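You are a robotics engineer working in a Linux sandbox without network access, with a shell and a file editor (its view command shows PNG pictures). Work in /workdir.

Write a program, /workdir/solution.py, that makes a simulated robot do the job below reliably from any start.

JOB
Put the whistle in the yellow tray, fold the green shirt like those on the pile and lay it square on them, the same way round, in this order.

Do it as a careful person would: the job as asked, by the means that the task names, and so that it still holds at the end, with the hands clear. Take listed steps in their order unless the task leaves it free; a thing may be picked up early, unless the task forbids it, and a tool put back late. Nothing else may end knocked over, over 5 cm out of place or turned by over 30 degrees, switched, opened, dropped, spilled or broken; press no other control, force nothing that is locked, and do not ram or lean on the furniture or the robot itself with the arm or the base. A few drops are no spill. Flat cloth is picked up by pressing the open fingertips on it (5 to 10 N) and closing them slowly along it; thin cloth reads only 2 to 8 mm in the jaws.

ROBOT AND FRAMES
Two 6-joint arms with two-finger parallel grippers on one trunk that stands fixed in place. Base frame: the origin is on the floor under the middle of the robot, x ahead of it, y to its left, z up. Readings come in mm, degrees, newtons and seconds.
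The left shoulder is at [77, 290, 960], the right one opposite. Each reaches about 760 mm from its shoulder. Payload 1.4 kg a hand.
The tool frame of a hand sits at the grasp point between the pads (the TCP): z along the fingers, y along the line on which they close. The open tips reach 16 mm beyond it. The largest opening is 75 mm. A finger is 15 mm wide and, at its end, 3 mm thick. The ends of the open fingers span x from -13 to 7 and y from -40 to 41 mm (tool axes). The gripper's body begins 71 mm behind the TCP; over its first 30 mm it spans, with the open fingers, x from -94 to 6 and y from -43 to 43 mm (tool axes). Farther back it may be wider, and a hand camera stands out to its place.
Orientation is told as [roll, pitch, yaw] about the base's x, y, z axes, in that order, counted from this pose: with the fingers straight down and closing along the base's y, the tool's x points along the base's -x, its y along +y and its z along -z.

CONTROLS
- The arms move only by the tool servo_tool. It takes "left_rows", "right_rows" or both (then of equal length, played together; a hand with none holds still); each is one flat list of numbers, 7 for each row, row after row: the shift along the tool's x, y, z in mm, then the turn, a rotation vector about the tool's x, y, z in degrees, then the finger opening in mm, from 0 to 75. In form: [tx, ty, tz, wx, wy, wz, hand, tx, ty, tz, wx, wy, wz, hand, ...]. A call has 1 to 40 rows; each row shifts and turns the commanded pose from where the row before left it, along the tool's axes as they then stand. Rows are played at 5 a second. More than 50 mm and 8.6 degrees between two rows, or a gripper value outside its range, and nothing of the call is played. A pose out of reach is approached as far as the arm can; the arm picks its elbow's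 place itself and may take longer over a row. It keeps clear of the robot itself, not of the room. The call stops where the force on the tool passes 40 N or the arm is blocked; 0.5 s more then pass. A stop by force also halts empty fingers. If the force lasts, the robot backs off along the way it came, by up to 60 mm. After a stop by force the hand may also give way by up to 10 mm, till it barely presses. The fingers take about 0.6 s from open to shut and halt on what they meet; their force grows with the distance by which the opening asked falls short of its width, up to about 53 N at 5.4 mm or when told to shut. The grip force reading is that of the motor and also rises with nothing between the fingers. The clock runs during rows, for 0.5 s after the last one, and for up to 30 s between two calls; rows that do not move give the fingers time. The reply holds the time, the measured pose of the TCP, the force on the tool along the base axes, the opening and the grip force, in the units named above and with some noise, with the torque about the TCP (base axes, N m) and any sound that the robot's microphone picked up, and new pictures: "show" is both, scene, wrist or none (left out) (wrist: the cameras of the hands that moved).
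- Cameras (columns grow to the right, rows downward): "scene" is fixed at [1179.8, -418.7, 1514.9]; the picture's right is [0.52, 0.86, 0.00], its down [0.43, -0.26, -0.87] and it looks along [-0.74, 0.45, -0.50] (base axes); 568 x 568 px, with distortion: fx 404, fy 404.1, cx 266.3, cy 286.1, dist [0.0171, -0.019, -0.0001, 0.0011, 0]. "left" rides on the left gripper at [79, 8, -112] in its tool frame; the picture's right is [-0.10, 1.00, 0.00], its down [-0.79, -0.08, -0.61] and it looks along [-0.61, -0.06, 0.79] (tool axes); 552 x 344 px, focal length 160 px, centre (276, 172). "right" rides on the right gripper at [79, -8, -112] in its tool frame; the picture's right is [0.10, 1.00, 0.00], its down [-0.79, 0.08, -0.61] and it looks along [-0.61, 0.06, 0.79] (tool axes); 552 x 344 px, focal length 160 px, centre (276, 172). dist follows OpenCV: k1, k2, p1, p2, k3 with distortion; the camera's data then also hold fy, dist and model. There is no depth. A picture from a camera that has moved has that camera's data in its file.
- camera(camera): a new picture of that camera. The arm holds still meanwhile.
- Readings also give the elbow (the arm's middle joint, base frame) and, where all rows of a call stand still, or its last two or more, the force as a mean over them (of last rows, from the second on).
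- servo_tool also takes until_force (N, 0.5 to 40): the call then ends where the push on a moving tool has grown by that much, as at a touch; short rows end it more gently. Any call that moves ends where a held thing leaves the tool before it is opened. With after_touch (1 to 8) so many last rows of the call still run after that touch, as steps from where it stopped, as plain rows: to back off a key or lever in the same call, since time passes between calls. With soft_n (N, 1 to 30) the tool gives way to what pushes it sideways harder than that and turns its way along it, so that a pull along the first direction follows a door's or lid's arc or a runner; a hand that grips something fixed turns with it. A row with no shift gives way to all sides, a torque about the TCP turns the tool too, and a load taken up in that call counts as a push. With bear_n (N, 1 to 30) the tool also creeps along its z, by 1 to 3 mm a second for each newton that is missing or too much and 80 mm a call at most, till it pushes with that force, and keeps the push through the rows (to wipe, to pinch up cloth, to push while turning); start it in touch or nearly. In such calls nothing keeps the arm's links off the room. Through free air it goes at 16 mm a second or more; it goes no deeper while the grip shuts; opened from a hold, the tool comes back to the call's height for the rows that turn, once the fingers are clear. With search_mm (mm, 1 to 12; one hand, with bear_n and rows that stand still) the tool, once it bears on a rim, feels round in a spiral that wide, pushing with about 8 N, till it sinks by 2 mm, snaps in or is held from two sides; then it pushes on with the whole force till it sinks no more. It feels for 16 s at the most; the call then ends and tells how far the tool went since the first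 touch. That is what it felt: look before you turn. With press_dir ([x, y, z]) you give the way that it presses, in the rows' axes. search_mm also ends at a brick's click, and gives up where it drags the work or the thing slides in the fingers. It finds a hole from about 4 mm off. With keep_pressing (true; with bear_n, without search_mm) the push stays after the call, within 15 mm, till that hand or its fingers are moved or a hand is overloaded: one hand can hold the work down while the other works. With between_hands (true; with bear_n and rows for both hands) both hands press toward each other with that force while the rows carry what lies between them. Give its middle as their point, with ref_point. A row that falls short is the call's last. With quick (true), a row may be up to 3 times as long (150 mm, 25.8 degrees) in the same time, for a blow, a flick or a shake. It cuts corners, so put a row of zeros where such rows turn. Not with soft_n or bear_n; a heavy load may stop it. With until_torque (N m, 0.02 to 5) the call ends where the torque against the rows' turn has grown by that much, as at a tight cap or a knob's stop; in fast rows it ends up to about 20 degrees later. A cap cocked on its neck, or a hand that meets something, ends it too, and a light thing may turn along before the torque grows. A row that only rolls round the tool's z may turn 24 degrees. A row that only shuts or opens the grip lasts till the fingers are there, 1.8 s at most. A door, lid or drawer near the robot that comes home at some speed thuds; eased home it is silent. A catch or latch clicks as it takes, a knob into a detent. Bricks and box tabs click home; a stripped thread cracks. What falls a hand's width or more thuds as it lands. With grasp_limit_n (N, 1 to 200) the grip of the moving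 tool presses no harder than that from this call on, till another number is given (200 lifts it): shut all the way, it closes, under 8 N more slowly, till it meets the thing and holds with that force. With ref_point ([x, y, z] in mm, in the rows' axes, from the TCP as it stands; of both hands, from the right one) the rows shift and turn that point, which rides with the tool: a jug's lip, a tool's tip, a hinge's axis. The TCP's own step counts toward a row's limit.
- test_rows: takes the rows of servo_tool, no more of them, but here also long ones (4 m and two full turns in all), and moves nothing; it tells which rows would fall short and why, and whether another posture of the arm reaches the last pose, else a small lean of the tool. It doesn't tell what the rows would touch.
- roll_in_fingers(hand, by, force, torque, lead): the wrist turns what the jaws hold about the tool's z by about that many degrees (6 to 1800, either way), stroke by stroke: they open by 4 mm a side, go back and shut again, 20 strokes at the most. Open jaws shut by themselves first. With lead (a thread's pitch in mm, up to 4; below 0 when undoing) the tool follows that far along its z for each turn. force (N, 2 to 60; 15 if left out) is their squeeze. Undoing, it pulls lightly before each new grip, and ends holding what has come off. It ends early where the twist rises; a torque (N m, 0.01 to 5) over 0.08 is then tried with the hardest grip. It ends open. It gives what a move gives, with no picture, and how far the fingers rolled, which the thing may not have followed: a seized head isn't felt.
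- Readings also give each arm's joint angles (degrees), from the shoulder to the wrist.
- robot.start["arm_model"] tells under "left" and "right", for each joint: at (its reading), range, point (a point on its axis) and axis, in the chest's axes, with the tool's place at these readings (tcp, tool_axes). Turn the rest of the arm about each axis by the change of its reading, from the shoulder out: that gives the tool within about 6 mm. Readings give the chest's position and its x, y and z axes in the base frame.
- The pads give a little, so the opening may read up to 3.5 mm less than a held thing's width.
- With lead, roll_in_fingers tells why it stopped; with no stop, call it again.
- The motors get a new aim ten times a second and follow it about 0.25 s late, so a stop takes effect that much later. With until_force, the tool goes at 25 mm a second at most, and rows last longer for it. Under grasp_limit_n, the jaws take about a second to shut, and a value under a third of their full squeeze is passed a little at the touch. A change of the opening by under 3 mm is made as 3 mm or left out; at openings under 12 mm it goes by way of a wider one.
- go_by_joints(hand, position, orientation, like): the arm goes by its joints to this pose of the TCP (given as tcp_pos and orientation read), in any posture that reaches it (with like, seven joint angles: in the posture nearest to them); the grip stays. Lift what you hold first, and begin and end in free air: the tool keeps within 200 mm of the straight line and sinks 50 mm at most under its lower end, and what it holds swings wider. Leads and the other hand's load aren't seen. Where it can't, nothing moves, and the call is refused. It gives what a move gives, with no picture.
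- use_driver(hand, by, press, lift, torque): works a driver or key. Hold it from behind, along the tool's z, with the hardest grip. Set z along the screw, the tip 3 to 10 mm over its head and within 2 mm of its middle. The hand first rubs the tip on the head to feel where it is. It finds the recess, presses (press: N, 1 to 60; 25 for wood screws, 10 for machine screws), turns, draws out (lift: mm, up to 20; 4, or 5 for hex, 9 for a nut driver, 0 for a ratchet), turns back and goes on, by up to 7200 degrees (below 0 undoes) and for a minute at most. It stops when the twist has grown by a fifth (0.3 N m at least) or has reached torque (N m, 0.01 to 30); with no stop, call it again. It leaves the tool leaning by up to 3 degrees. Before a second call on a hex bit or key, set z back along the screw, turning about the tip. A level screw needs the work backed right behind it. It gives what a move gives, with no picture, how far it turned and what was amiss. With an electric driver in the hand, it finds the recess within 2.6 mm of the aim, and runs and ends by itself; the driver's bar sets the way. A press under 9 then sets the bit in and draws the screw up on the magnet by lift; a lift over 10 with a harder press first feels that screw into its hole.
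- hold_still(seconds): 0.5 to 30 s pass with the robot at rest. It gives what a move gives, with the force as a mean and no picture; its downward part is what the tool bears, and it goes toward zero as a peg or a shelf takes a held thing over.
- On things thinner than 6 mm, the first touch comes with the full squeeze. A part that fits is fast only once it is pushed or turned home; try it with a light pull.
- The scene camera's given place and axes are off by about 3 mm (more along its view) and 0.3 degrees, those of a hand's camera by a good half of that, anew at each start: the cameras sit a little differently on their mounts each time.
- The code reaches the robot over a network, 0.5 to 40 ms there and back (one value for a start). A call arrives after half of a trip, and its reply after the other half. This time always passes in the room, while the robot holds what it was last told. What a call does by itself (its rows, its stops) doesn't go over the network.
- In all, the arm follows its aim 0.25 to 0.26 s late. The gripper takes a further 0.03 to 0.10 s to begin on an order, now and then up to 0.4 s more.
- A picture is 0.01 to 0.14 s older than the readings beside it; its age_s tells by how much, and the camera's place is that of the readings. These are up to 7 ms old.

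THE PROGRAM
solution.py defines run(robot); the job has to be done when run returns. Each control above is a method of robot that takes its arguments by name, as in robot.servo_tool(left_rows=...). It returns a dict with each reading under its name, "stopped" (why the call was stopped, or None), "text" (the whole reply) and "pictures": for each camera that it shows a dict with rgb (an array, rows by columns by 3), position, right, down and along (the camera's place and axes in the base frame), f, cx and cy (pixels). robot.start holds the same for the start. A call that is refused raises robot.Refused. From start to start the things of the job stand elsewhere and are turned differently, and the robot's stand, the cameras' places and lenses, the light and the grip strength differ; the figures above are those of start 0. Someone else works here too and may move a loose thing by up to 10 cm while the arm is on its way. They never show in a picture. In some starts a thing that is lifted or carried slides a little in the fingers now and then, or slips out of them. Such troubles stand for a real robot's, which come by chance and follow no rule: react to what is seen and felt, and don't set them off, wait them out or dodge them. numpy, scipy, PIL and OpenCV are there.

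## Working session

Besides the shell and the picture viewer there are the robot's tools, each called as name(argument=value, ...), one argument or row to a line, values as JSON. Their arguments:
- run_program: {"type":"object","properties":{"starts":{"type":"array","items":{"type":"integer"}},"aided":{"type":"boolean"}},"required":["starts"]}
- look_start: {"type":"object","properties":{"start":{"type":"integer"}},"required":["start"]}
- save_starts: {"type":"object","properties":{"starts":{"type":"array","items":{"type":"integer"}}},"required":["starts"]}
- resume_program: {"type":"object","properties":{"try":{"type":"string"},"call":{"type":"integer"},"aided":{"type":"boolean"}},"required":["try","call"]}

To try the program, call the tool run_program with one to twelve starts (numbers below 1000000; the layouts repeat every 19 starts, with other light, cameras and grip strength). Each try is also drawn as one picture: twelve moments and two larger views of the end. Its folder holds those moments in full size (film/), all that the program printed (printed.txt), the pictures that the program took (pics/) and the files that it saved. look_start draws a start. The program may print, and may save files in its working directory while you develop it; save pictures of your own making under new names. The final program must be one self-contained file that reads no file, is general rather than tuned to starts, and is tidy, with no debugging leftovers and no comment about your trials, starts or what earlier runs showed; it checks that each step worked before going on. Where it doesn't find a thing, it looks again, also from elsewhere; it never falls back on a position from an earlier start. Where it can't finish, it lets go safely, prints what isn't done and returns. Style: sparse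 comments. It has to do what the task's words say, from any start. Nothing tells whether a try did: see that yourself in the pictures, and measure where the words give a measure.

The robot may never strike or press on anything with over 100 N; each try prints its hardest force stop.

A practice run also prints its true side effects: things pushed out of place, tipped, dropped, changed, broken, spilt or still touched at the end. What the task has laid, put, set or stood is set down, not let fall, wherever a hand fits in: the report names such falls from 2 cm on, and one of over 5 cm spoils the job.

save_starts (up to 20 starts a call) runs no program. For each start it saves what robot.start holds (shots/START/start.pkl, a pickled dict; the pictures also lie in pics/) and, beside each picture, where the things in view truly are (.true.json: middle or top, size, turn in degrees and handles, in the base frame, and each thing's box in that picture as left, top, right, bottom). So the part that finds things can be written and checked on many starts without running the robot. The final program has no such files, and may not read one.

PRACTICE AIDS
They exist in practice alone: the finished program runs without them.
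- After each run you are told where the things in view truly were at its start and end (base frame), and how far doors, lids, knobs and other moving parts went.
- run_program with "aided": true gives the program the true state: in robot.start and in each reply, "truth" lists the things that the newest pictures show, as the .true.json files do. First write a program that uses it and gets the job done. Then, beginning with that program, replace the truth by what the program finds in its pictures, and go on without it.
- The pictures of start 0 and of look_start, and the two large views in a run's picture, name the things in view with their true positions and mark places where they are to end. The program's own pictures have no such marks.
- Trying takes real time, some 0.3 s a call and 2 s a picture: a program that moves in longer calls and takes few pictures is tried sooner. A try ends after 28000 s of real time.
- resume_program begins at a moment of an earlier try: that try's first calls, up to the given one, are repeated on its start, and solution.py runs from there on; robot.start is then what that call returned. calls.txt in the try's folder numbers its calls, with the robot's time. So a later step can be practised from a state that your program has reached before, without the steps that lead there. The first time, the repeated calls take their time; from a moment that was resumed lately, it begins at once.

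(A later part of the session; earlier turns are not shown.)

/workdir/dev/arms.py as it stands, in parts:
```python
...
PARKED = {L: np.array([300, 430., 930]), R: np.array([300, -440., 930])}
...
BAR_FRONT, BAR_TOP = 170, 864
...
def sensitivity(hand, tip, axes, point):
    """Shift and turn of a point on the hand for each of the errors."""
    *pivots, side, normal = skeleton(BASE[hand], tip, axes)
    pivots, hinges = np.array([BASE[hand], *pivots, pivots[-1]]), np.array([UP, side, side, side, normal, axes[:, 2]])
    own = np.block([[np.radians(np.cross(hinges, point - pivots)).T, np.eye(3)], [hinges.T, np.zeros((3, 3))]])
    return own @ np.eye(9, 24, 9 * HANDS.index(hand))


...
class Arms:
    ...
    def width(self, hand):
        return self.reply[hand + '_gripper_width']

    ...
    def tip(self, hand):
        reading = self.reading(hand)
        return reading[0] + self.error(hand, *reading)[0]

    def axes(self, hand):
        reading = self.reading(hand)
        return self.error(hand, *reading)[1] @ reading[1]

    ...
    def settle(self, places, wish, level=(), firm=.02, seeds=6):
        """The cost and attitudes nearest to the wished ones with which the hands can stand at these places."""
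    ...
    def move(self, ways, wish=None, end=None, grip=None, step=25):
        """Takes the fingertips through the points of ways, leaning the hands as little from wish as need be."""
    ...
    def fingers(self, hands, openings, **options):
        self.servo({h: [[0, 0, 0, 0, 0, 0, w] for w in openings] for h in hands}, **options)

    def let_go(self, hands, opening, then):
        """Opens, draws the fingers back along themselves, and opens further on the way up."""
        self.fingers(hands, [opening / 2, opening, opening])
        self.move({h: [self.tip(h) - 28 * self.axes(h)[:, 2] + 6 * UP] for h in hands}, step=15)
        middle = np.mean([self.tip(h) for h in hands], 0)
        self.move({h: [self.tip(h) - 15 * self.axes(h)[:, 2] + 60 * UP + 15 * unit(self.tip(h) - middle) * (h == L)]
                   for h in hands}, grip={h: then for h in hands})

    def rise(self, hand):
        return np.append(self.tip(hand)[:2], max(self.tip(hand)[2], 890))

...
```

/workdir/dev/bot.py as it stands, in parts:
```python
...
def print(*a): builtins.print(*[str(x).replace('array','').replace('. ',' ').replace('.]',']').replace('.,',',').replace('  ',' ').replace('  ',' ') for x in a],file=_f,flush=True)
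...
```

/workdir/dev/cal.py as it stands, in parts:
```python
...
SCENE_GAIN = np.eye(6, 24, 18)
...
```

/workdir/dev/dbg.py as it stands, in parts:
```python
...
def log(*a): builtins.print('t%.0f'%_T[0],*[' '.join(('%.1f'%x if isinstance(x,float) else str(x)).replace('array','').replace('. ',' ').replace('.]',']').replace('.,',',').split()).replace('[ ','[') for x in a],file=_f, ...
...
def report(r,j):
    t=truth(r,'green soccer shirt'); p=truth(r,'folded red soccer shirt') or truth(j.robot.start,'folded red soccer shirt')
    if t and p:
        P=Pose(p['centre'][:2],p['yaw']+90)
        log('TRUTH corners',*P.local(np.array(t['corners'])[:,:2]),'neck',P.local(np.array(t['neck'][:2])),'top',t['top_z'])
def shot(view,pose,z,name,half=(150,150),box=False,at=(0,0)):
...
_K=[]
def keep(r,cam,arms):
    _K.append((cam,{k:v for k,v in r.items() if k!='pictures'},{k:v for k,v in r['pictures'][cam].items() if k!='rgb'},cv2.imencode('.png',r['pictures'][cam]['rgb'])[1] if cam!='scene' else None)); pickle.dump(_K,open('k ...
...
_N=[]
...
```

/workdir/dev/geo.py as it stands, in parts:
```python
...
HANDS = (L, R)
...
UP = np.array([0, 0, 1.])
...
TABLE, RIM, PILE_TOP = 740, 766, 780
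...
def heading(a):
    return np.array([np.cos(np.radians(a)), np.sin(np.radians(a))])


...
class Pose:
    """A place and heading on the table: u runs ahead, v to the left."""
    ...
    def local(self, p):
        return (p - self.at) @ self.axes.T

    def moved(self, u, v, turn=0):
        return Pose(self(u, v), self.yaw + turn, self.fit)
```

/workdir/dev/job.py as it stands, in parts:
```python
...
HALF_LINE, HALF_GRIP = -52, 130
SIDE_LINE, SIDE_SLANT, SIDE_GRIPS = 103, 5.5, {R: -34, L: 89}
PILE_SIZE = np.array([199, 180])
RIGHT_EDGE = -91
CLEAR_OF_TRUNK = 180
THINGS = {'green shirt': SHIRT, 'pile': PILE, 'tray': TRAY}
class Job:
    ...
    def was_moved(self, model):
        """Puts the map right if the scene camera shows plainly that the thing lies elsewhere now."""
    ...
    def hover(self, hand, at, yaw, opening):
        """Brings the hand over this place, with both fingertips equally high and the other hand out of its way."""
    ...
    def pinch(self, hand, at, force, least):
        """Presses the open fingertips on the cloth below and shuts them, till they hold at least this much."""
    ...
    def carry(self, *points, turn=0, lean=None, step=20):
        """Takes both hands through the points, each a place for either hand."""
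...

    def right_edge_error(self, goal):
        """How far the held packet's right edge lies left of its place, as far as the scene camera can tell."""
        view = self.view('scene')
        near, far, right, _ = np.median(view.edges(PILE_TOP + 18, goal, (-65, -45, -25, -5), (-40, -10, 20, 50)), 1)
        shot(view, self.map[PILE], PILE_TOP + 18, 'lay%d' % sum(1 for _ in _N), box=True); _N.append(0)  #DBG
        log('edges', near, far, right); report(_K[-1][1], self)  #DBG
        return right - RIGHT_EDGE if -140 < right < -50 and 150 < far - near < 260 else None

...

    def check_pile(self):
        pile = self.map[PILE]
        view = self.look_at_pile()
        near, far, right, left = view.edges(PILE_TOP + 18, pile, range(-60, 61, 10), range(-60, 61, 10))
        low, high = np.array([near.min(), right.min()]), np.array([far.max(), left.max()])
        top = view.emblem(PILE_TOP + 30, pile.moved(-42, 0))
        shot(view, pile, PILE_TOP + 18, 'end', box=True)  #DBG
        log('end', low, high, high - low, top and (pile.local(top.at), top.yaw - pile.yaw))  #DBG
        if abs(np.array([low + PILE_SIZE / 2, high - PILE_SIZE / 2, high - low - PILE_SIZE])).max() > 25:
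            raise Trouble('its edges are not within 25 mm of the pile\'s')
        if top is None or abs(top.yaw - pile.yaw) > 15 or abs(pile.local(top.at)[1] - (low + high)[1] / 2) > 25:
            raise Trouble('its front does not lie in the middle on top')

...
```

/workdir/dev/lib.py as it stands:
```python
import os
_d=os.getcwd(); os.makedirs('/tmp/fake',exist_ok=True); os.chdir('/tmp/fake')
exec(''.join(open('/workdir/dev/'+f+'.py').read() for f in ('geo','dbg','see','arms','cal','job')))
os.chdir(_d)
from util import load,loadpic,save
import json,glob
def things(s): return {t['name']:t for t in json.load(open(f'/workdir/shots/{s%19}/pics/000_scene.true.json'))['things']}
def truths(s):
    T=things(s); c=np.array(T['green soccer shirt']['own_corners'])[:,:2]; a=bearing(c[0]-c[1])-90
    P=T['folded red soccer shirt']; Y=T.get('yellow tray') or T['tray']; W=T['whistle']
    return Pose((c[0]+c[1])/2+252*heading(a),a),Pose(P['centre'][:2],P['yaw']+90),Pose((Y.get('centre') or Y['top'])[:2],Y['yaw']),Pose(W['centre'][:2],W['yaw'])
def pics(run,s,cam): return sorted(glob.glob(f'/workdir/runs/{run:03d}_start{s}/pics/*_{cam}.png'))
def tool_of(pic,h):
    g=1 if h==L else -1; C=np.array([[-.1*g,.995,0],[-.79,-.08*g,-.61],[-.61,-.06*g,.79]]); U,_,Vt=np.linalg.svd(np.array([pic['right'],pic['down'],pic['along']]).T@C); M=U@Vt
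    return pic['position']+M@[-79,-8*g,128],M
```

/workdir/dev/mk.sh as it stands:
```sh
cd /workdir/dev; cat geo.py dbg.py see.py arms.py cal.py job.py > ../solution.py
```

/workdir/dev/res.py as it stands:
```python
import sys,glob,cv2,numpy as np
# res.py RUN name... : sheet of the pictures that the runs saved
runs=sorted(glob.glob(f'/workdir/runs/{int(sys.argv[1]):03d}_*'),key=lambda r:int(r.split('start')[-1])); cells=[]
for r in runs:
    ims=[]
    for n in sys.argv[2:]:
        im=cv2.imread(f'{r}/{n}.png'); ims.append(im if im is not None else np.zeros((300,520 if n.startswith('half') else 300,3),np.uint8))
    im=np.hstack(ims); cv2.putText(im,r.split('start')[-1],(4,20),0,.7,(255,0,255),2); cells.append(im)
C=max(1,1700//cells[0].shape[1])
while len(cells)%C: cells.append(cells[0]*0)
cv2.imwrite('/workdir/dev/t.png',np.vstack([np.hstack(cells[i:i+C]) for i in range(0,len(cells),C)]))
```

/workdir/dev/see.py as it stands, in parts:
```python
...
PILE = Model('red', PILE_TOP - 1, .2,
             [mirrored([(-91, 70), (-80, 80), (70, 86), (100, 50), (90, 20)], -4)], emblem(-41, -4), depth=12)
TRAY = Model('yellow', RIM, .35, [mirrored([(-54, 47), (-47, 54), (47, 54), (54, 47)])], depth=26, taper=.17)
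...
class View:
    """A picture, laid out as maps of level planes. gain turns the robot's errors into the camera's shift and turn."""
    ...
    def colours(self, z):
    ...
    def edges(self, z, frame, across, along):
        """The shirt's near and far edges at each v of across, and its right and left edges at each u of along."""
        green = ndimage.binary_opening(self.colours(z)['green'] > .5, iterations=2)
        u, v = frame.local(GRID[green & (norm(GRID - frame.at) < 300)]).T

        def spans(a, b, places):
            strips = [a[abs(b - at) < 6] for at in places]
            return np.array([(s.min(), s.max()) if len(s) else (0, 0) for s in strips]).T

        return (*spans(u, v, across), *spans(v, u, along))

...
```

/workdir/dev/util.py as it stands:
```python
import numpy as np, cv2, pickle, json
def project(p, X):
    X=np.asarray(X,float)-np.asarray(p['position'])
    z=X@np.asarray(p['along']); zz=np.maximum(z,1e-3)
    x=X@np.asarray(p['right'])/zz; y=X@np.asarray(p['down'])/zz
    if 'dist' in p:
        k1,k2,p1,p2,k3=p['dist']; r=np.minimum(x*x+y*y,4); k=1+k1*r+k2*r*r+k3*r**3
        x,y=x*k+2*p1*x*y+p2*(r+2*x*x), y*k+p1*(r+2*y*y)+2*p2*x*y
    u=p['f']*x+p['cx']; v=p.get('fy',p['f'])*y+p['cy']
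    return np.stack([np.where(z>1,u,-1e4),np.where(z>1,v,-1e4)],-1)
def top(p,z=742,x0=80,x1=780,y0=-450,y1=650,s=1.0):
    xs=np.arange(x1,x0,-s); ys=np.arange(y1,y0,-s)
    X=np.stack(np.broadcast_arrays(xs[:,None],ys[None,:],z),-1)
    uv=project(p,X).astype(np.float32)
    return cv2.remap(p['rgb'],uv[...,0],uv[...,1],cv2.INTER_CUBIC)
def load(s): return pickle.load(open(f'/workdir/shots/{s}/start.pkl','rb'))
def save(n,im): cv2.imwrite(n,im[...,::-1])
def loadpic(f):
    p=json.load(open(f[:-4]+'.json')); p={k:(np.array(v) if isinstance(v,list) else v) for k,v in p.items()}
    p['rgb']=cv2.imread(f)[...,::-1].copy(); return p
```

```bash
cd /workdir/dev; cat > summ.py <<'EOF'
import sys,glob,re
for r in sorted(glob.glob(f'/workdir/runs/{int(sys.argv[1]):03d}_*'),key=lambda r:int(r.split('start')[-1])):
    T=open(r+'/log.txt').read(); o=[r.split('start')[-1]]
    o.append('fold_u '+' '.join(x.split()[2] for x in re.findall(r'half \(.*?\) \[(.*?)\]',T)))
    o.append('w '+' '.join(re.findall(r'pinch.* w (\S+)',T)))
    o.append('lays '+' '.join('%s>%s'%(a.split('.')[0],b.split('.')[0]) for a,b in re.findall(r'lay \d (\S+) (\S+)',T)))
    N=re.findall(r'neck \[(.*?)\] top (\d+)',T); o.append('neck '+'|'.join(n for n,_ in N[:2]+N[-1:])+' top '+' '.join(t[1:] for _,t in N))
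    o+=[x.replace('(','').replace(')','') for x in re.findall(r'end (.*)',T)]
    o+=[x[:90] for x in re.findall(r'(MOVED|MISSING.*|NOT DONE.*|TEXT.*reach.*)',T)]
    if len(re.findall('grasp ',T))>1: o.append('grasps %d'%len(re.findall('grasp ',T)))
    print('; '.join(o))
EOF
python summ.py 16; python res.py 16 end 2>/dev/null
```

```text
28; fold_u -54; w 3.9 3.1 6.6 6.2; lays 0>1 -2>5; neck 86 10|86 9|87 2 top 31 25 25 25 16 16 16; [-103 -92] [101 90] [204 181] [-41, -7], -3.0; TEXT right hand out of reach, approached as far as the arm can: row 17 (row 17: the arm wo
33; fold_u -51; w 4.2 4.0 6.6 7.0; lays 0>None 0>None 0>None; neck 72 -14|72 -11|69 -19 top 21 23 20 17 17 15 14 14; [-127 -80] [80 87] [208 168] [-61, -11], -10.0; NOT DONE its edges are not within 25 mm of the pile's
41; fold_u -59; w 3.6 4.6 6.2 6.8; lays 0>2 -3>-6; neck 71 4|74 6|73 5 top 29 27 27 27 14 17 17; [-109 -107] [89 96] [198 203] [-45, -2], 2.0
46; fold_u -55; w 4.1 3.9 6.6 7.1; lays 0>-1 1>-3; neck 90 8|89 8|88 6 top 21 20 20 12 08 08 08; [-106 -94] [106 96] [211 190] [-37, -5], 3.0
48; fold_u -55; w 4.1 4.1 7.0 7.1; lays 0>0 -0>-1; neck 84 1|80 -3|75 -5 top 24 24 16 13 13 13 13; [-118 -104] [88 88] [206 192] [-50, 2], 0.0; TEXT right hand out of reach, approached as far as the arm can: row 15 (row 15: the arm wo
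50; fold_u -53; w 4.2 4.8 6.8 6.8; lays 0>27 -35>None -35>-5; neck 74 6|77 7|75 7 top 31 26 24 24 24 14 14 14; [-105 -106] [91 94] [196 200] [-49, -1], 1.0
51; fold_u -51; w 3.6 3.9 6.2 7.3; lays 0>4 -7>-1; neck 72 3|73 5|71 3 top 34 30 29 29 21 19 19; [-111 -101] [85 92] [196 192] [-54, -4], -1.0
53; fold_u -51; w 3.5 3.1 7.3 7.0; lays 0>10 -15>-7 -3>-3; neck 82 9|83 6|85 8 top 24 22 22 20 19 19; TEXT right hand out of reach, approached as far as the arm can: row 8 (row 8: the arm woul; TEXT right hand out of reach, approached as far as the arm can: row 1 (row 1: the arm woul; TEXT right hand out of reach, approached as far as the arm can: row 1 (row 1: the arm woul; NOT DONE a move fell short: out of reach
54; fold_u -53; w 4.4 5.0 6.4 6.5; lays 0>None 0>-7 11>-1; neck 82 10|81 12|79 12 top 26 23 24 27 19 14 13 13; [-100 -90] [99 107] [199 197] [-43, 6], 2.0
55; fold_u -49; w 4.6 2.9 4.8 6.6; lays 0>None 0>9 -13>-8; neck 69 0|71 2|70 -7 top 30 23 22 20 20 16 15 15; [-119 -103] [86 91] [205 194] [-53, -5], -2.000000000000001
56; fold_u -57; w 4.3 4.3 6.5 4.7 4.7 6.1; lays 0>14 -22>-5; neck 69 0|70 0|69 -4 top 27 25 25 25 20 20 20; [-116 -106] [88 100] [204 206] [-50, -20], 2.0; NOT DONE its edges are not within 25 mm of the pile's
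```

View /workdir/dev/t.png

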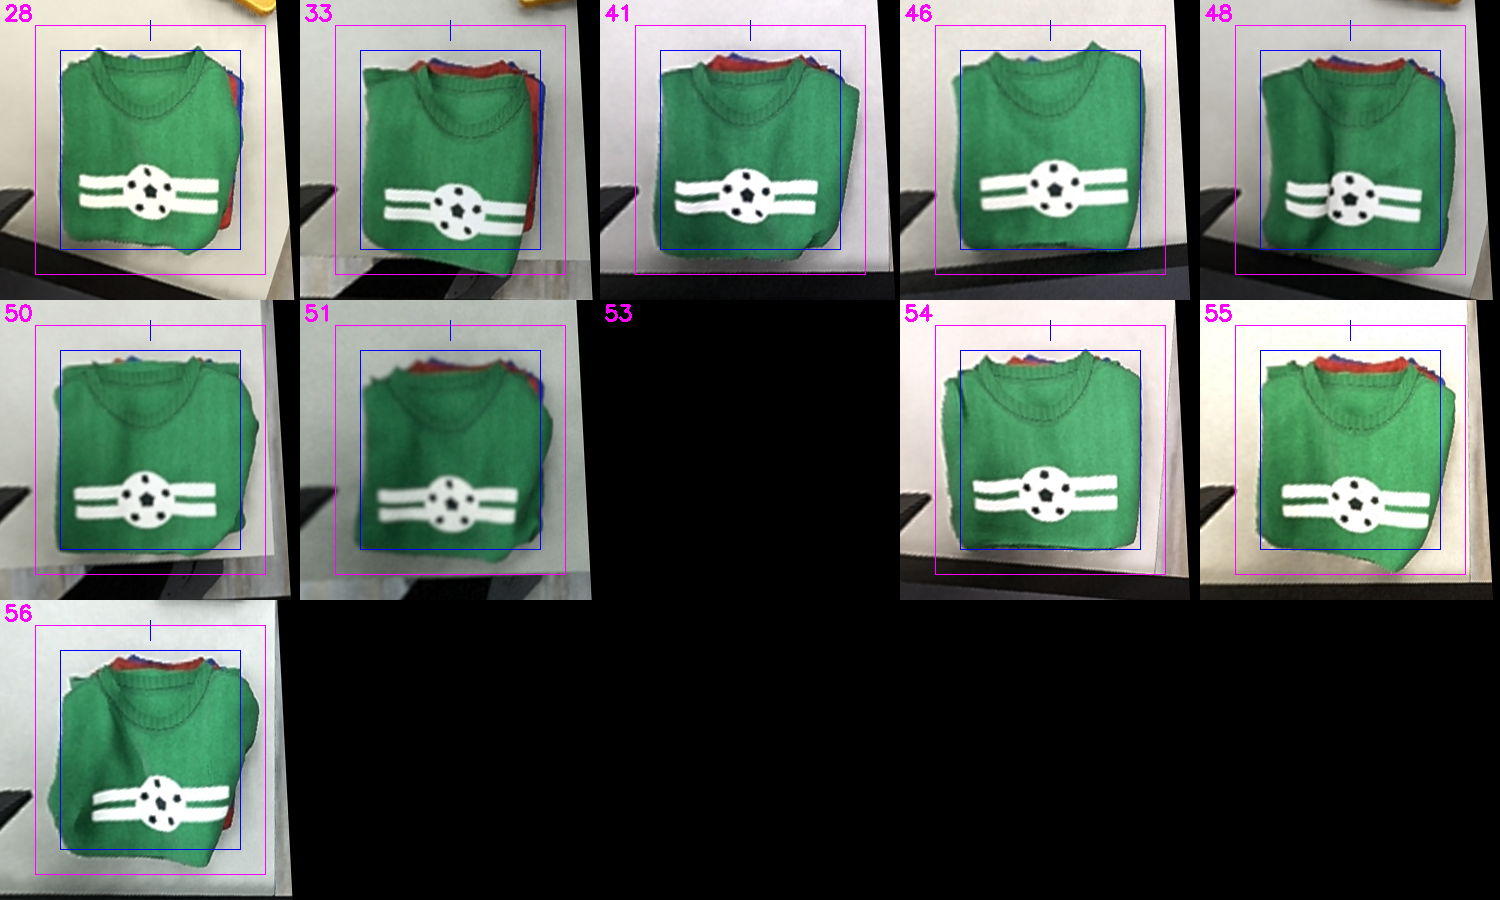

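```bash
cd /workdir/dev; for s in 28 33 41 46 48 50 51 53 54 55 56; do echo $s $(sed -n '/half/,/lay 0/p' ../runs/016_start$s/log.txt | grep -E "half|pinch|TEXT|edges" | sed 's/^t[0-9]* //; s/the held thing.*//; s/stopped in//; s/pinch//; s/\] \[[0-9 ]*\]$/]/' | cut -c1-70 | tr '\n' ';'); done; tail -8 ../runs/016_start53/log.txt | cut -c1-220; grep edges ../runs/016_start33/log.txt; python res.py 16 half 2>/dev/null
```

```text
28 half (350 180 30d f0.65) [-48 -51 -54 -56 -56]; right [7 13 3] [26 -13 61] w 6.6; left [-8 -6 3] [-12 17 36] w 6.2;TEXT right hand out of reach, approached as far as the arm can: row 17;edges -130.4 83.7 -89.4;
33 half (350 86 30d f0.65) [-47 -49 -51 -52 -52];TEXT row 7 (right hand): ; right [-3 2 7] [5 -4 39] w 6.6; left [-8 -13 7] [-20 24 38] w 7.0;edges -170.8 103.9 -63.1;
41 half (348 118 30d f0.67) [-50 -55 -59 -62 -64]; right [1 3 2] [10 -7 57] w 6.2; left [-12 -8 3] [-15 20 36] w 6.8;edges -121.3 85.6 -88.7;
46 half (352 124 30d f0.70) [-49 -52 -55 -57 -58];TEXT row 10 (right hand): ; right [1 4 4] [13 -9 51] w 6.6; left [-6 -12 3] [-15 18 36] w 7.1;edges -133.9 95.5 -92.2;
48 half (352 198 30d f0.61) [-50 -53 -55 -56 -55]; right [12 14 5] [28 -18 59] w 7.0; left [-8 -4 5] [-9 13 36] w 7.1;TEXT right hand out of reach, approached as far as the arm can: row 15;edges -146.1 78.2 -90.9;
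50 half (352 100 30d f0.66) [-47 -51 -53 -54 -55]; right [-0 1 4] [7 -7 43] w 6.8; left [-8 -12 8] [-18 22 37] w 6.8;edges -135.9 92.1 -63.1;
51 half (348 154 30d f0.66) [-46 -49 -51 -53 -54];TEXT row 10 (right hand): ; right [6 13 6] [21 -14 55] w 6.2; left [-11 -7 9] [-13 18 36] w 7.3;edges -125.1 82.9 -86.4;
53 half (352 86 30d f0.61) [-47 -49 -51 -53 -53]; right [-0 1 4] [5 -6 39] w 7.3; left [-7 -13 7] [-19 23 37] w 7.0;edges -138.5 95.7 -80.8;
54 half (346 128 30d f0.67) [-48 -52 -53 -53 -53]; right [4 3 1] [12 -8 54] w 6.4; left [-5 -10 5] [-15 19 35] w 6.5;edges -158.1 108.5 -100.5;
55 half (348 90 29d f0.64) [-46 -47 -49 -50 -49]; right [-1 -2 1] [4 -3 40] w 4.8; left [-8 -11 4] [-20 26 36] w 6.6;edges -175.2 90.8 -79.1;
56 half (348 92 30d f0.63) [-56 -57 -57 -56 -54]; right [0 -1 0] [5 -5 50] w 6.5; left [-6 -11 7] [-17 20 37] w 4.7; left [6 -3 6] [-14 17 36] w 4.7; left [7 -3 5] [-10 19 37] w 6.1;edges -132.3 87.7 -76.1;
t204 pat [-77 66] 791.9
t206 TRUTH corners [-95 90] [-91 -59] [96 -76] [88 92] neck [85 8] top 819.0
t208 TEXT right hand out of reach, approached as far as the arm can: row 8 (row 8: the arm would meet the robot's body; short by 10.0 mm and 4.0 degrees)
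t209 TEXT right hand out of reach, approached as far as the arm can: row 1 (row 1: the arm would meet the robot's body; short by 12.0 mm and 5.0 degrees)
t210 TEXT right hand out of reach, approached as far as the arm can: row 1 (row 1: the arm would meet the robot's body; short by 12.0 mm and 5.0 degrees)
t210 NOT DONE a move fell short: out of reach
t212 TRUTH corners [-95 90] [-91 -59] [96 -76] [88 92] neck [85 8] top 819.0
t212 cpu 22.9
t150 edges -170.8 103.9 -63.1
t166 edges -173.8 103.5 -61.1
t182 edges -173.8 106.1 -73.1
t214 NOT DONE its edges are not within 25 mm of the pile's
```

View /workdir/dev/t.png

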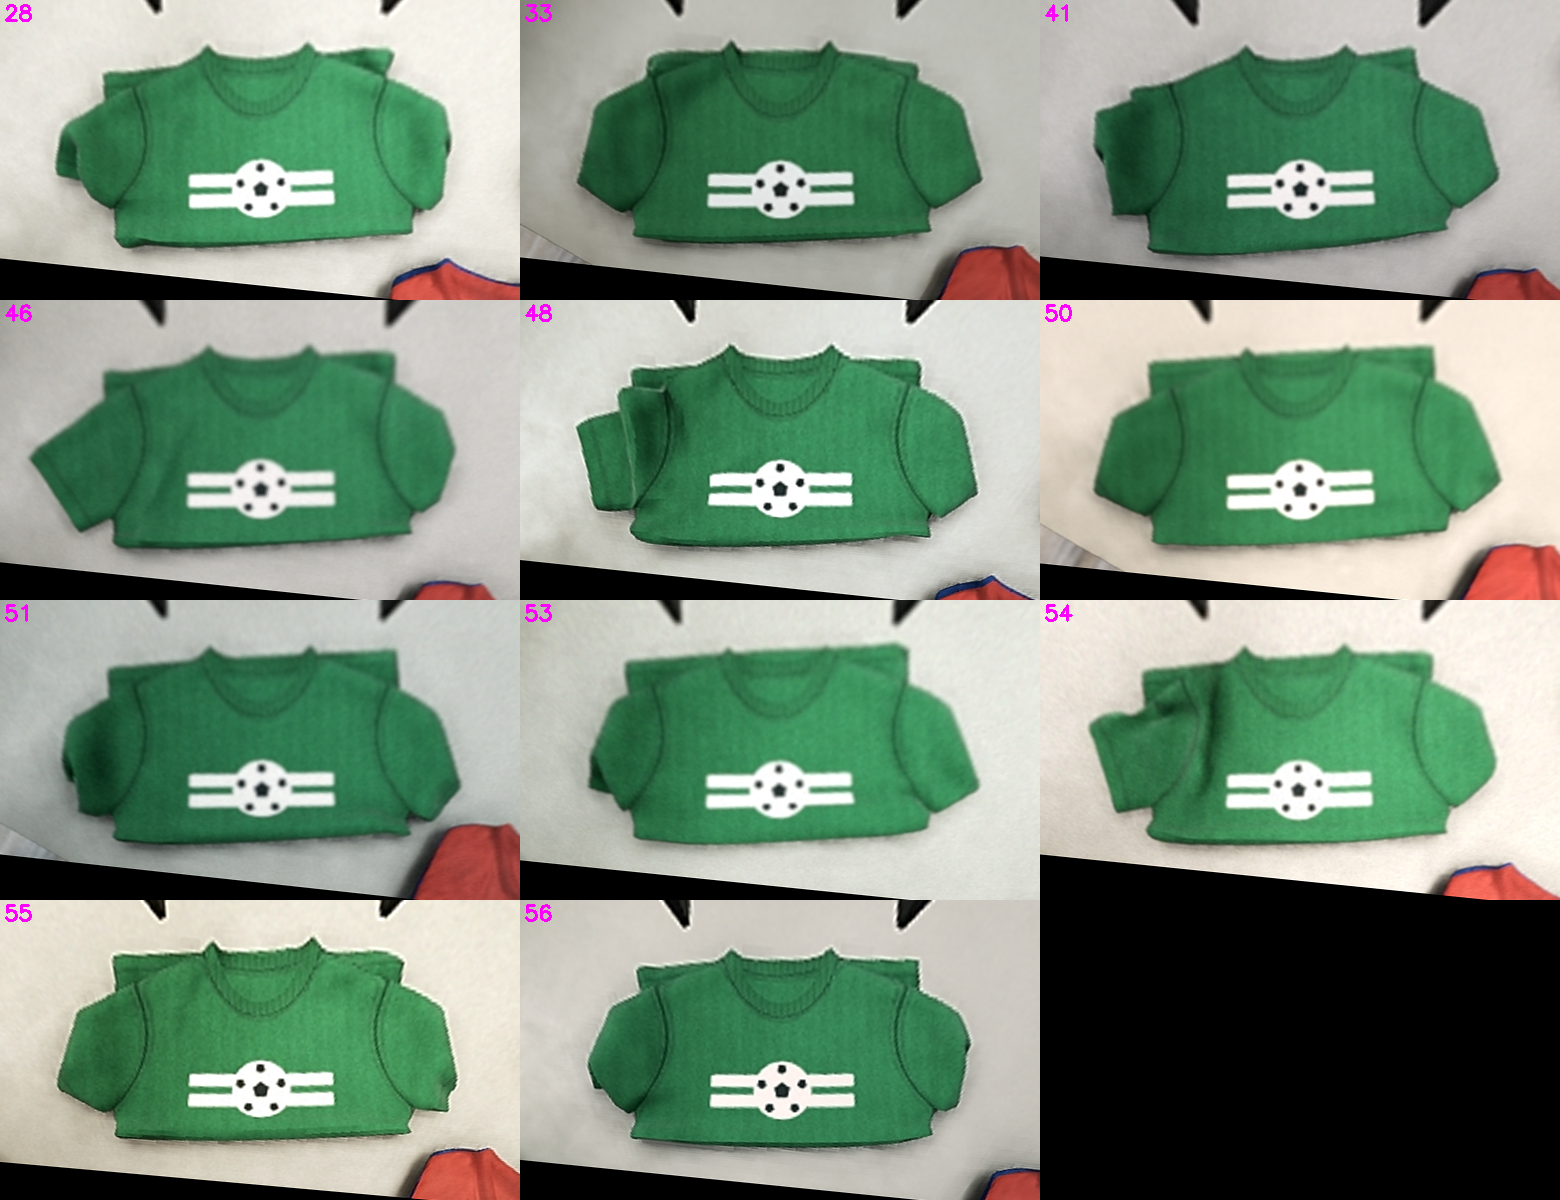

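```bash
cd /workdir/dev; cat >> lib.py <<'EOF'
import pickle,re
def state(run,s):
    d=f'/workdir/runs/{run:03d}_start{s}'; T=open(d+'/log.txt').read()
    e=np.array([float(x) for x in T.split('calib [')[-1].split(']')[0].split()])/10
    P=[Pose((float(a),float(b)),float(c)) for a,b,c in re.findall(r'\((\S+) (\S+) (\S+)d',T.split(' map ')[1].split('\n')[0])]
    K=pickle.load(open(d+'/keep.pkl','rb')); F=iter(pics(run,s,'scene')[1:]); V=[]
    for k in K:
        if k[0]=='scene': V.append(('scene',lambda f=next(F):View(loadpic(f),SCENE_GAIN,e),k))
        else: V.append((k[0],lambda k=k:View(dict(k[2],rgb=cv2.imdecode(k[3],1)),sensitivity(k[0],*tool_of(k[2],k[0]),k[2]['position']),e),k))
    return e,P,V,T
def starts(run): return sorted(int(r.split('start')[-1]) for r in glob.glob(f'/workdir/runs/{run:03d}_*'))
EOF
cat > /tmp/i.py <<'EOF'
exec(open('lib.py').read())
U=(-70,-50,-30,-10,10,30,50); A=[]
for run in (15,16):
  for s in starts(run):
    if s==53: continue
    e,P,V,T=state(run,s); pile=P[1]
    if run==15: i=max(i for i in range(len(V)) if V[i][0]==R and V[i-1][0]!=L and i<len(V)-2 and V[i-1][0]=='scene' and V[i+1][0]=='scene'); j=i-1
    else: i=len(V)-2; j=i-5
    sv=V[j][1](); w=V[i][1]().edges(800,pile,(0,),U)[2]; c=sv.edges(798,pile,(0,),U)[2]
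    d=pile.local(sv.eye[:2])/(sv.eye[2]-800); A.append(np.r_[d,c-w,w])
    print(run,s,d.round(1).tolist(),'wrist',w,'scene-wrist',c-w)
A=np.array(A); print(np.median(A[:,2:9],0),A[:,2:9].std(0))
EOF
python - < /tmp/i.py
```

```text
15 23 [1.3, 0.6] wrist [-104. -105. -105. -100.  -97.  -94.  -87.] scene-wrist [26. 21. 16.  7.  5.  6. 10.]
15 28 [0.9, 0.2] wrist [-100.  -99.  -95.  -96.  -98.  -99.  -99.] scene-wrist [ 7.  6.  1. -1.  1. -0. -1.]
15 30 [1.0, -0.0] wrist [-101. -102. -101.  -97. -100. -100. -101.] scene-wrist [4. 0. 0. 0. 2. 2. 0.]
15 33 [2.2, -0.5] wrist [-99. -97. -92. -92. -92. -93. -75.] scene-wrist [  2.  -4. -10.  -6.   0.  -2.  -8.]
15 38 [1.3, -0.3] wrist [-100. -104. -102.  -99.  -98. -102. -100.] scene-wrist [-2. -4. -6. -7. -7. -1. -3.]
15 39 [1.5, 0.4] wrist [-86. -94. -97. -97. -95. -91. -96.] scene-wrist [-6.  0.  4.  1. -2. -6.  3.]
15 40 [1.6, 0.1] wrist [-88. -93. -94. -94. -92. -90. -93.] scene-wrist [-9. -4. -2. -2. -2. -5. -4.]
15 41 [1.4, -1.1] wrist [-97. -97. -99. -99. -97. -99. -97.] scene-wrist [ 0. -2.  4.  0. -2.  2.  2.]
15 43 [1.8, 0.7] wrist [-77. -81. -86. -88. -91. -95. -95.] scene-wrist [-18. -16. -16. -16. -12.  -5.  -0.]
15 44 [1.0, -0.7] wrist [-84. -85. -86. -87. -87. -89. -92.] scene-wrist [ 4.  2.  0. -3. -2. -4. -4.]
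15 45 [1.2, -0.2] wrist [-79. -86. -90. -94. -96. -97. -97.] scene-wrist [-2.  2.  2.  4.  4.  3.  0.]
15 46 [1.2, -0.2] wrist [ -78.  -85.  -87.  -89.  -95. -106. -110.] scene-wrist [-2.  3.  3.  3. -2.  0.  0.]
16 28 [0.9, 0.2] wrist [-69. -77. -81. -87. -92. -90. -82.] scene-wrist [-3. -6. -8. -3.  6. 10. 11.]
16 33 [2.2, -0.5] wrist [ 15. -75. -78. -80. -80. -79. -77.] scene-wrist [-80.   6.   6.   6.   6.   4.   2.]
16 41 [1.4, -1.1] wrist [ -89.  -93.  -97.  -99. -103. -105. -107.] scene-wrist [12.  8.  8.  6.  4.  2. -2.]
16 46 [1.2, -0.2] wrist [-84. -87. -89. -91. -93. -94. -94.] scene-wrist [ 1.  0. -1. -2. -1. -2. -2.]
16 48 [0.7, -0.9] wrist [ -96.  -99. -102. -104. -104. -102.  -98.] scene-wrist [ 1.  9.  7.  9.  9. 13.  9.]
16 50 [1.6, -0.1] wrist [ -93.  -93.  -97. -101. -104. -106.  -99.] scene-wrist [ 4.  2.  2.  4.  5. 12. 10.]
16 51 [0.5, -0.5] wrist [ -90.  -92.  -92.  -95. -101. -101.  -90.] scene-wrist [-2.  0. -2. -0.  2.  0. -2.]
16 54 [1.6, 0.3] wrist [-87. -88. -90. -90. -90. -90. -90.] scene-wrist [-2. -2. -2. -2. -4. -3. -3.]
16 55 [1.8, 0.1] wrist [ -39.  -85.  -91.  -95.  -99. -103. -103.] scene-wrist [-46.  -6.  -2.  -2.  -2.   0.   0.]
16 56 [1.0, -0.2] wrist [ -70.   56.  -88.  -92. -102. -106. -106.] scene-wrist [ 134. -134.    6.    4.    2.    2.    0.]
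[-1.  0.  0. -0.  1.  0.  0.] [36. 29.  7.  5.  5.  5.  5.]
```

```bash
cd /workdir/dev; cp job.py job016.py
python - <<'EOF'
def rep(a,b,n=1):
    global s
    assert s.count(a)>=1,a
    if n==1: assert s.count(a)==1,a
    s=s.replace(a,b)
s=open('see.py').read()
rep("        green = ndimage.binary_opening(self.colours(z)['green'] > .5, iterations=2)\n","        green = ndimage.binary_closing(ndimage.binary_opening(self.colours(z)['green'] > .5, iterations=2), iterations=6)\n")
open('see.py','w').write(s)
s=open('job.py').read()
rep("103, 5.5, {R: -34, L: 89}","103, 3.5, {R: -37, L: 85}")
rep("CLEAR_OF_TRUNK = 180","CLEAR_OF_TRUNK = 175")
rep("RIGHT_EDGE = -91","RIGHT_EDGE = -90")
a=s.index("    def right_edge_error("); b=s.index("    def check_pile(")
s=s[:a]+'''    def right_edge_errors(self, goal):
        """How far the near and the far end of the held packet's right edge lie left of their places."""
        view = self.view('scene')
        near, far, right, _ = view.edges(PILE_TOP + 18, goal, (-55, -35, -15), (-60, -45, -30, 10, 25, 40))
        ends = np.median(right.reshape(2, 3), 1)
        shot(view, self.map[PILE], PILE_TOP + 18, 'lay%d' % sum(1 for _ in _N), box=True); _N.append(0)  #DBG
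        log('edges', near, far, right); report(_K[-1][1], self)  #DBG
        return ends - RIGHT_EDGE if abs(ends - RIGHT_EDGE).max() < 50 and 140 < np.median(far - near) < 340 else None

    def lay_on_pile(self, half, fold_u):
        """Lifts the shirt by its left fold line and lays it on the pile to and fro, so that both sides go under."""
        arms, side = self.arms, half.moved(0, SIDE_LINE, SIDE_SLANT)
        grips = {R: SIDE_GRIPS[R] + np.clip(fold_u + 55, -10, 15), L: SIDE_GRIPS[L]}

        def goal():
            pile = self.map[PILE]
            arms.heaps = [(pile.at, 140, PILE_TOP + 20), (self.map[TRAY].at, 70, RIM)]
            return pile.moved(max(0, CLEAR_OF_TRUNK - min(pile(-99, v)[0] for v in (-75, 75))), 0)

        def path(*points):
            frame = goal().moved(-36 - (fold_u + 55) / 2, 0, -3)
            return [{h: frame(.97 * grips[h], v + dv * s, PILE_TOP + z + dz * s) for h, s in zip((R, L), tuck)}
                    for v, z, dv, dz in points]

        for h, least in ((R, 3), (L, 4.2)):
            self.hover(h, side(grips[h], 0), side.yaw, 55)
            self.pinch(h, side(grips[h], 0), 10, least)
        [self.view(h) for h in (R, L)]; report(_K[-1][1], self)  #DBG
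        self.carry(*[{h: side(.97 * u, v, TABLE + z) for h, u in grips.items()} for v, z in LIFT],
                   lean={L: (0, 0), R: (0, 0)})
        tuck, turn = np.array([-8., 2]), goal().yaw - 3 - side.yaw
        lean = {h: -42 * heading(goal().yaw - 3) for h in HANDS}
        for attempt in range(4):
            self.carry(*path(*RAISE[0 if attempt else -1:]), turn=turn, lean={h: .6 * t for h, t in lean.items()})
            turn = 0
            if not attempt and self.was_moved(PILE):
                self.carry(*path(RAISE[-1]))
            arms.fingers(HANDS, [0] * 3)
            self.carry(*path(*TO), step=12)
            self.carry(*path(*FRO), lean=lean, step=12)
            errors = self.right_edge_errors(goal())
            log('lay', attempt, tuck, errors, *[arms.width(h) for h in HANDS])  #DBG
            if attempt and (attempt > 1 if errors is None else abs(errors).max() < 3 + 4 * attempt):
                break
            if errors is not None:
                tuck -= errors + .4 * errors.mean()
                tuck = tuck.mean().clip(-35, 35) + (tuck - tuck.mean()).clip(-14, 14)
        arms.let_go(HANDS, 44, 75)

    def pat_down(self):
        """Presses the corners where the folds cross."""
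        arms, pile = self.arms, self.map[PILE]
        arms.move({L: [arms.rise(L), PARKED[L]], R: [arms.rise(R)] * 2}, end={L: np.zeros(3)}, step=45)
        self.view('scene'); report(_K[-1][1], self)  #DBG
        for u, v in ((-74, 66), (-66, -56)):
            spot = pile(u, v, PILE_TOP + 25)
            spot[0] = max(spot[0], BAR_FRONT + 45)
            end = arms.settle({R: spot - 15 * UP}, {R: (pile.yaw + 75) * UP}, [R])[1]
            arms.move({R: [spot + 60 * UP, spot + 25 * UP, spot]}, end=end, grip={R: 20}, step=30)
            arms.fingers([R], [20] * 15, bear_n=7, press_dir=(arms.axes(R).T @ -UP).tolist())
            log('pat', pile.local(arms.tip(R)[:2]), arms.tip(R)[2])  #DBG
            arms.move({R: [spot + 60 * UP]})
            self.view('scene'); report(_K[-1][1], self)  #DBG

'''+s[b:]
rep("PILE_SIZE = ","""LIFT = (-12, 60), (-75, 225), (-100, 360)
# The hands' way over the pile: v and height, and their changes for each millimetre more that is tucked under.
RAISE = (26, 110, 0, 0), (0, 230, 0, 0), (84, 345, 1, 0)
TO = (-18, 232, 1, 0), (-79, 180, .5, -.5)
FRO = (-40, 134, .5, -.33), (12, 72, 0, 0), (46, 45, 0, 0), (70, 27, 0, 0)
PILE_SIZE = """)
open('job.py','w').write(s)
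s=open('summ.py').read()
rep("""' '.join('%s>%s'%(a.split('.')[0],b.split('.')[0]) for a,b in re.findall(r'lay \\d (\\S+) (\\S+)',T))""","""' '.join('%s>%s'%x for x in re.findall(r'lay \\d (\\[.*?\\]) (\\[.*?\\]|None)',T))""")
rep("N[:2]+N[-1:]","N[1:2]+N[-1:]"); rep("for _,t in N))","for _,t in N[1:-1]))")
open('summ.py','w').write(s)
EOF
sh mk.sh; ERR=1 python fake.py 15; grep -vE "again|TRUTH" /tmp/fake/log.txt | cut -c1-150 | tail -14
```

```text
Not done: fold the green shirt and lay it square on the pile (its edges are not within 25 mm of the pile's)
t83 pinch right [0 -0 10] [6 -6 43] w 6
t83 PLAN gap 18 {} {'left': ([372, 228, 788]), 'right': ([270, 160, 756])}
t92 pinch left [0 -0 10] [-13 20 33] w 6
t111 edges [0 0 0] [0 0 0] [182 183 185 191 193 194]
t111 lay 0 [-8 2] None 6 6
t126 edges [0 0 0] [0 0 0] [182 183 185 191 193 194]
t126 lay 1 [-8 2] None 6 6
t140 edges [0 0 0] [0 0 0] [182 183 185 191 193 194]
t140 lay 2 [-8 2] None 6 6
t155 pat [-61 67] 805.0
t162 pat [-48 -54] 805.0
t165 end [0 168] [0 300] [0 132] None
t165 NOT DONE its edges are not within 25 mm of the pile's
t168 cpu 28.0
```

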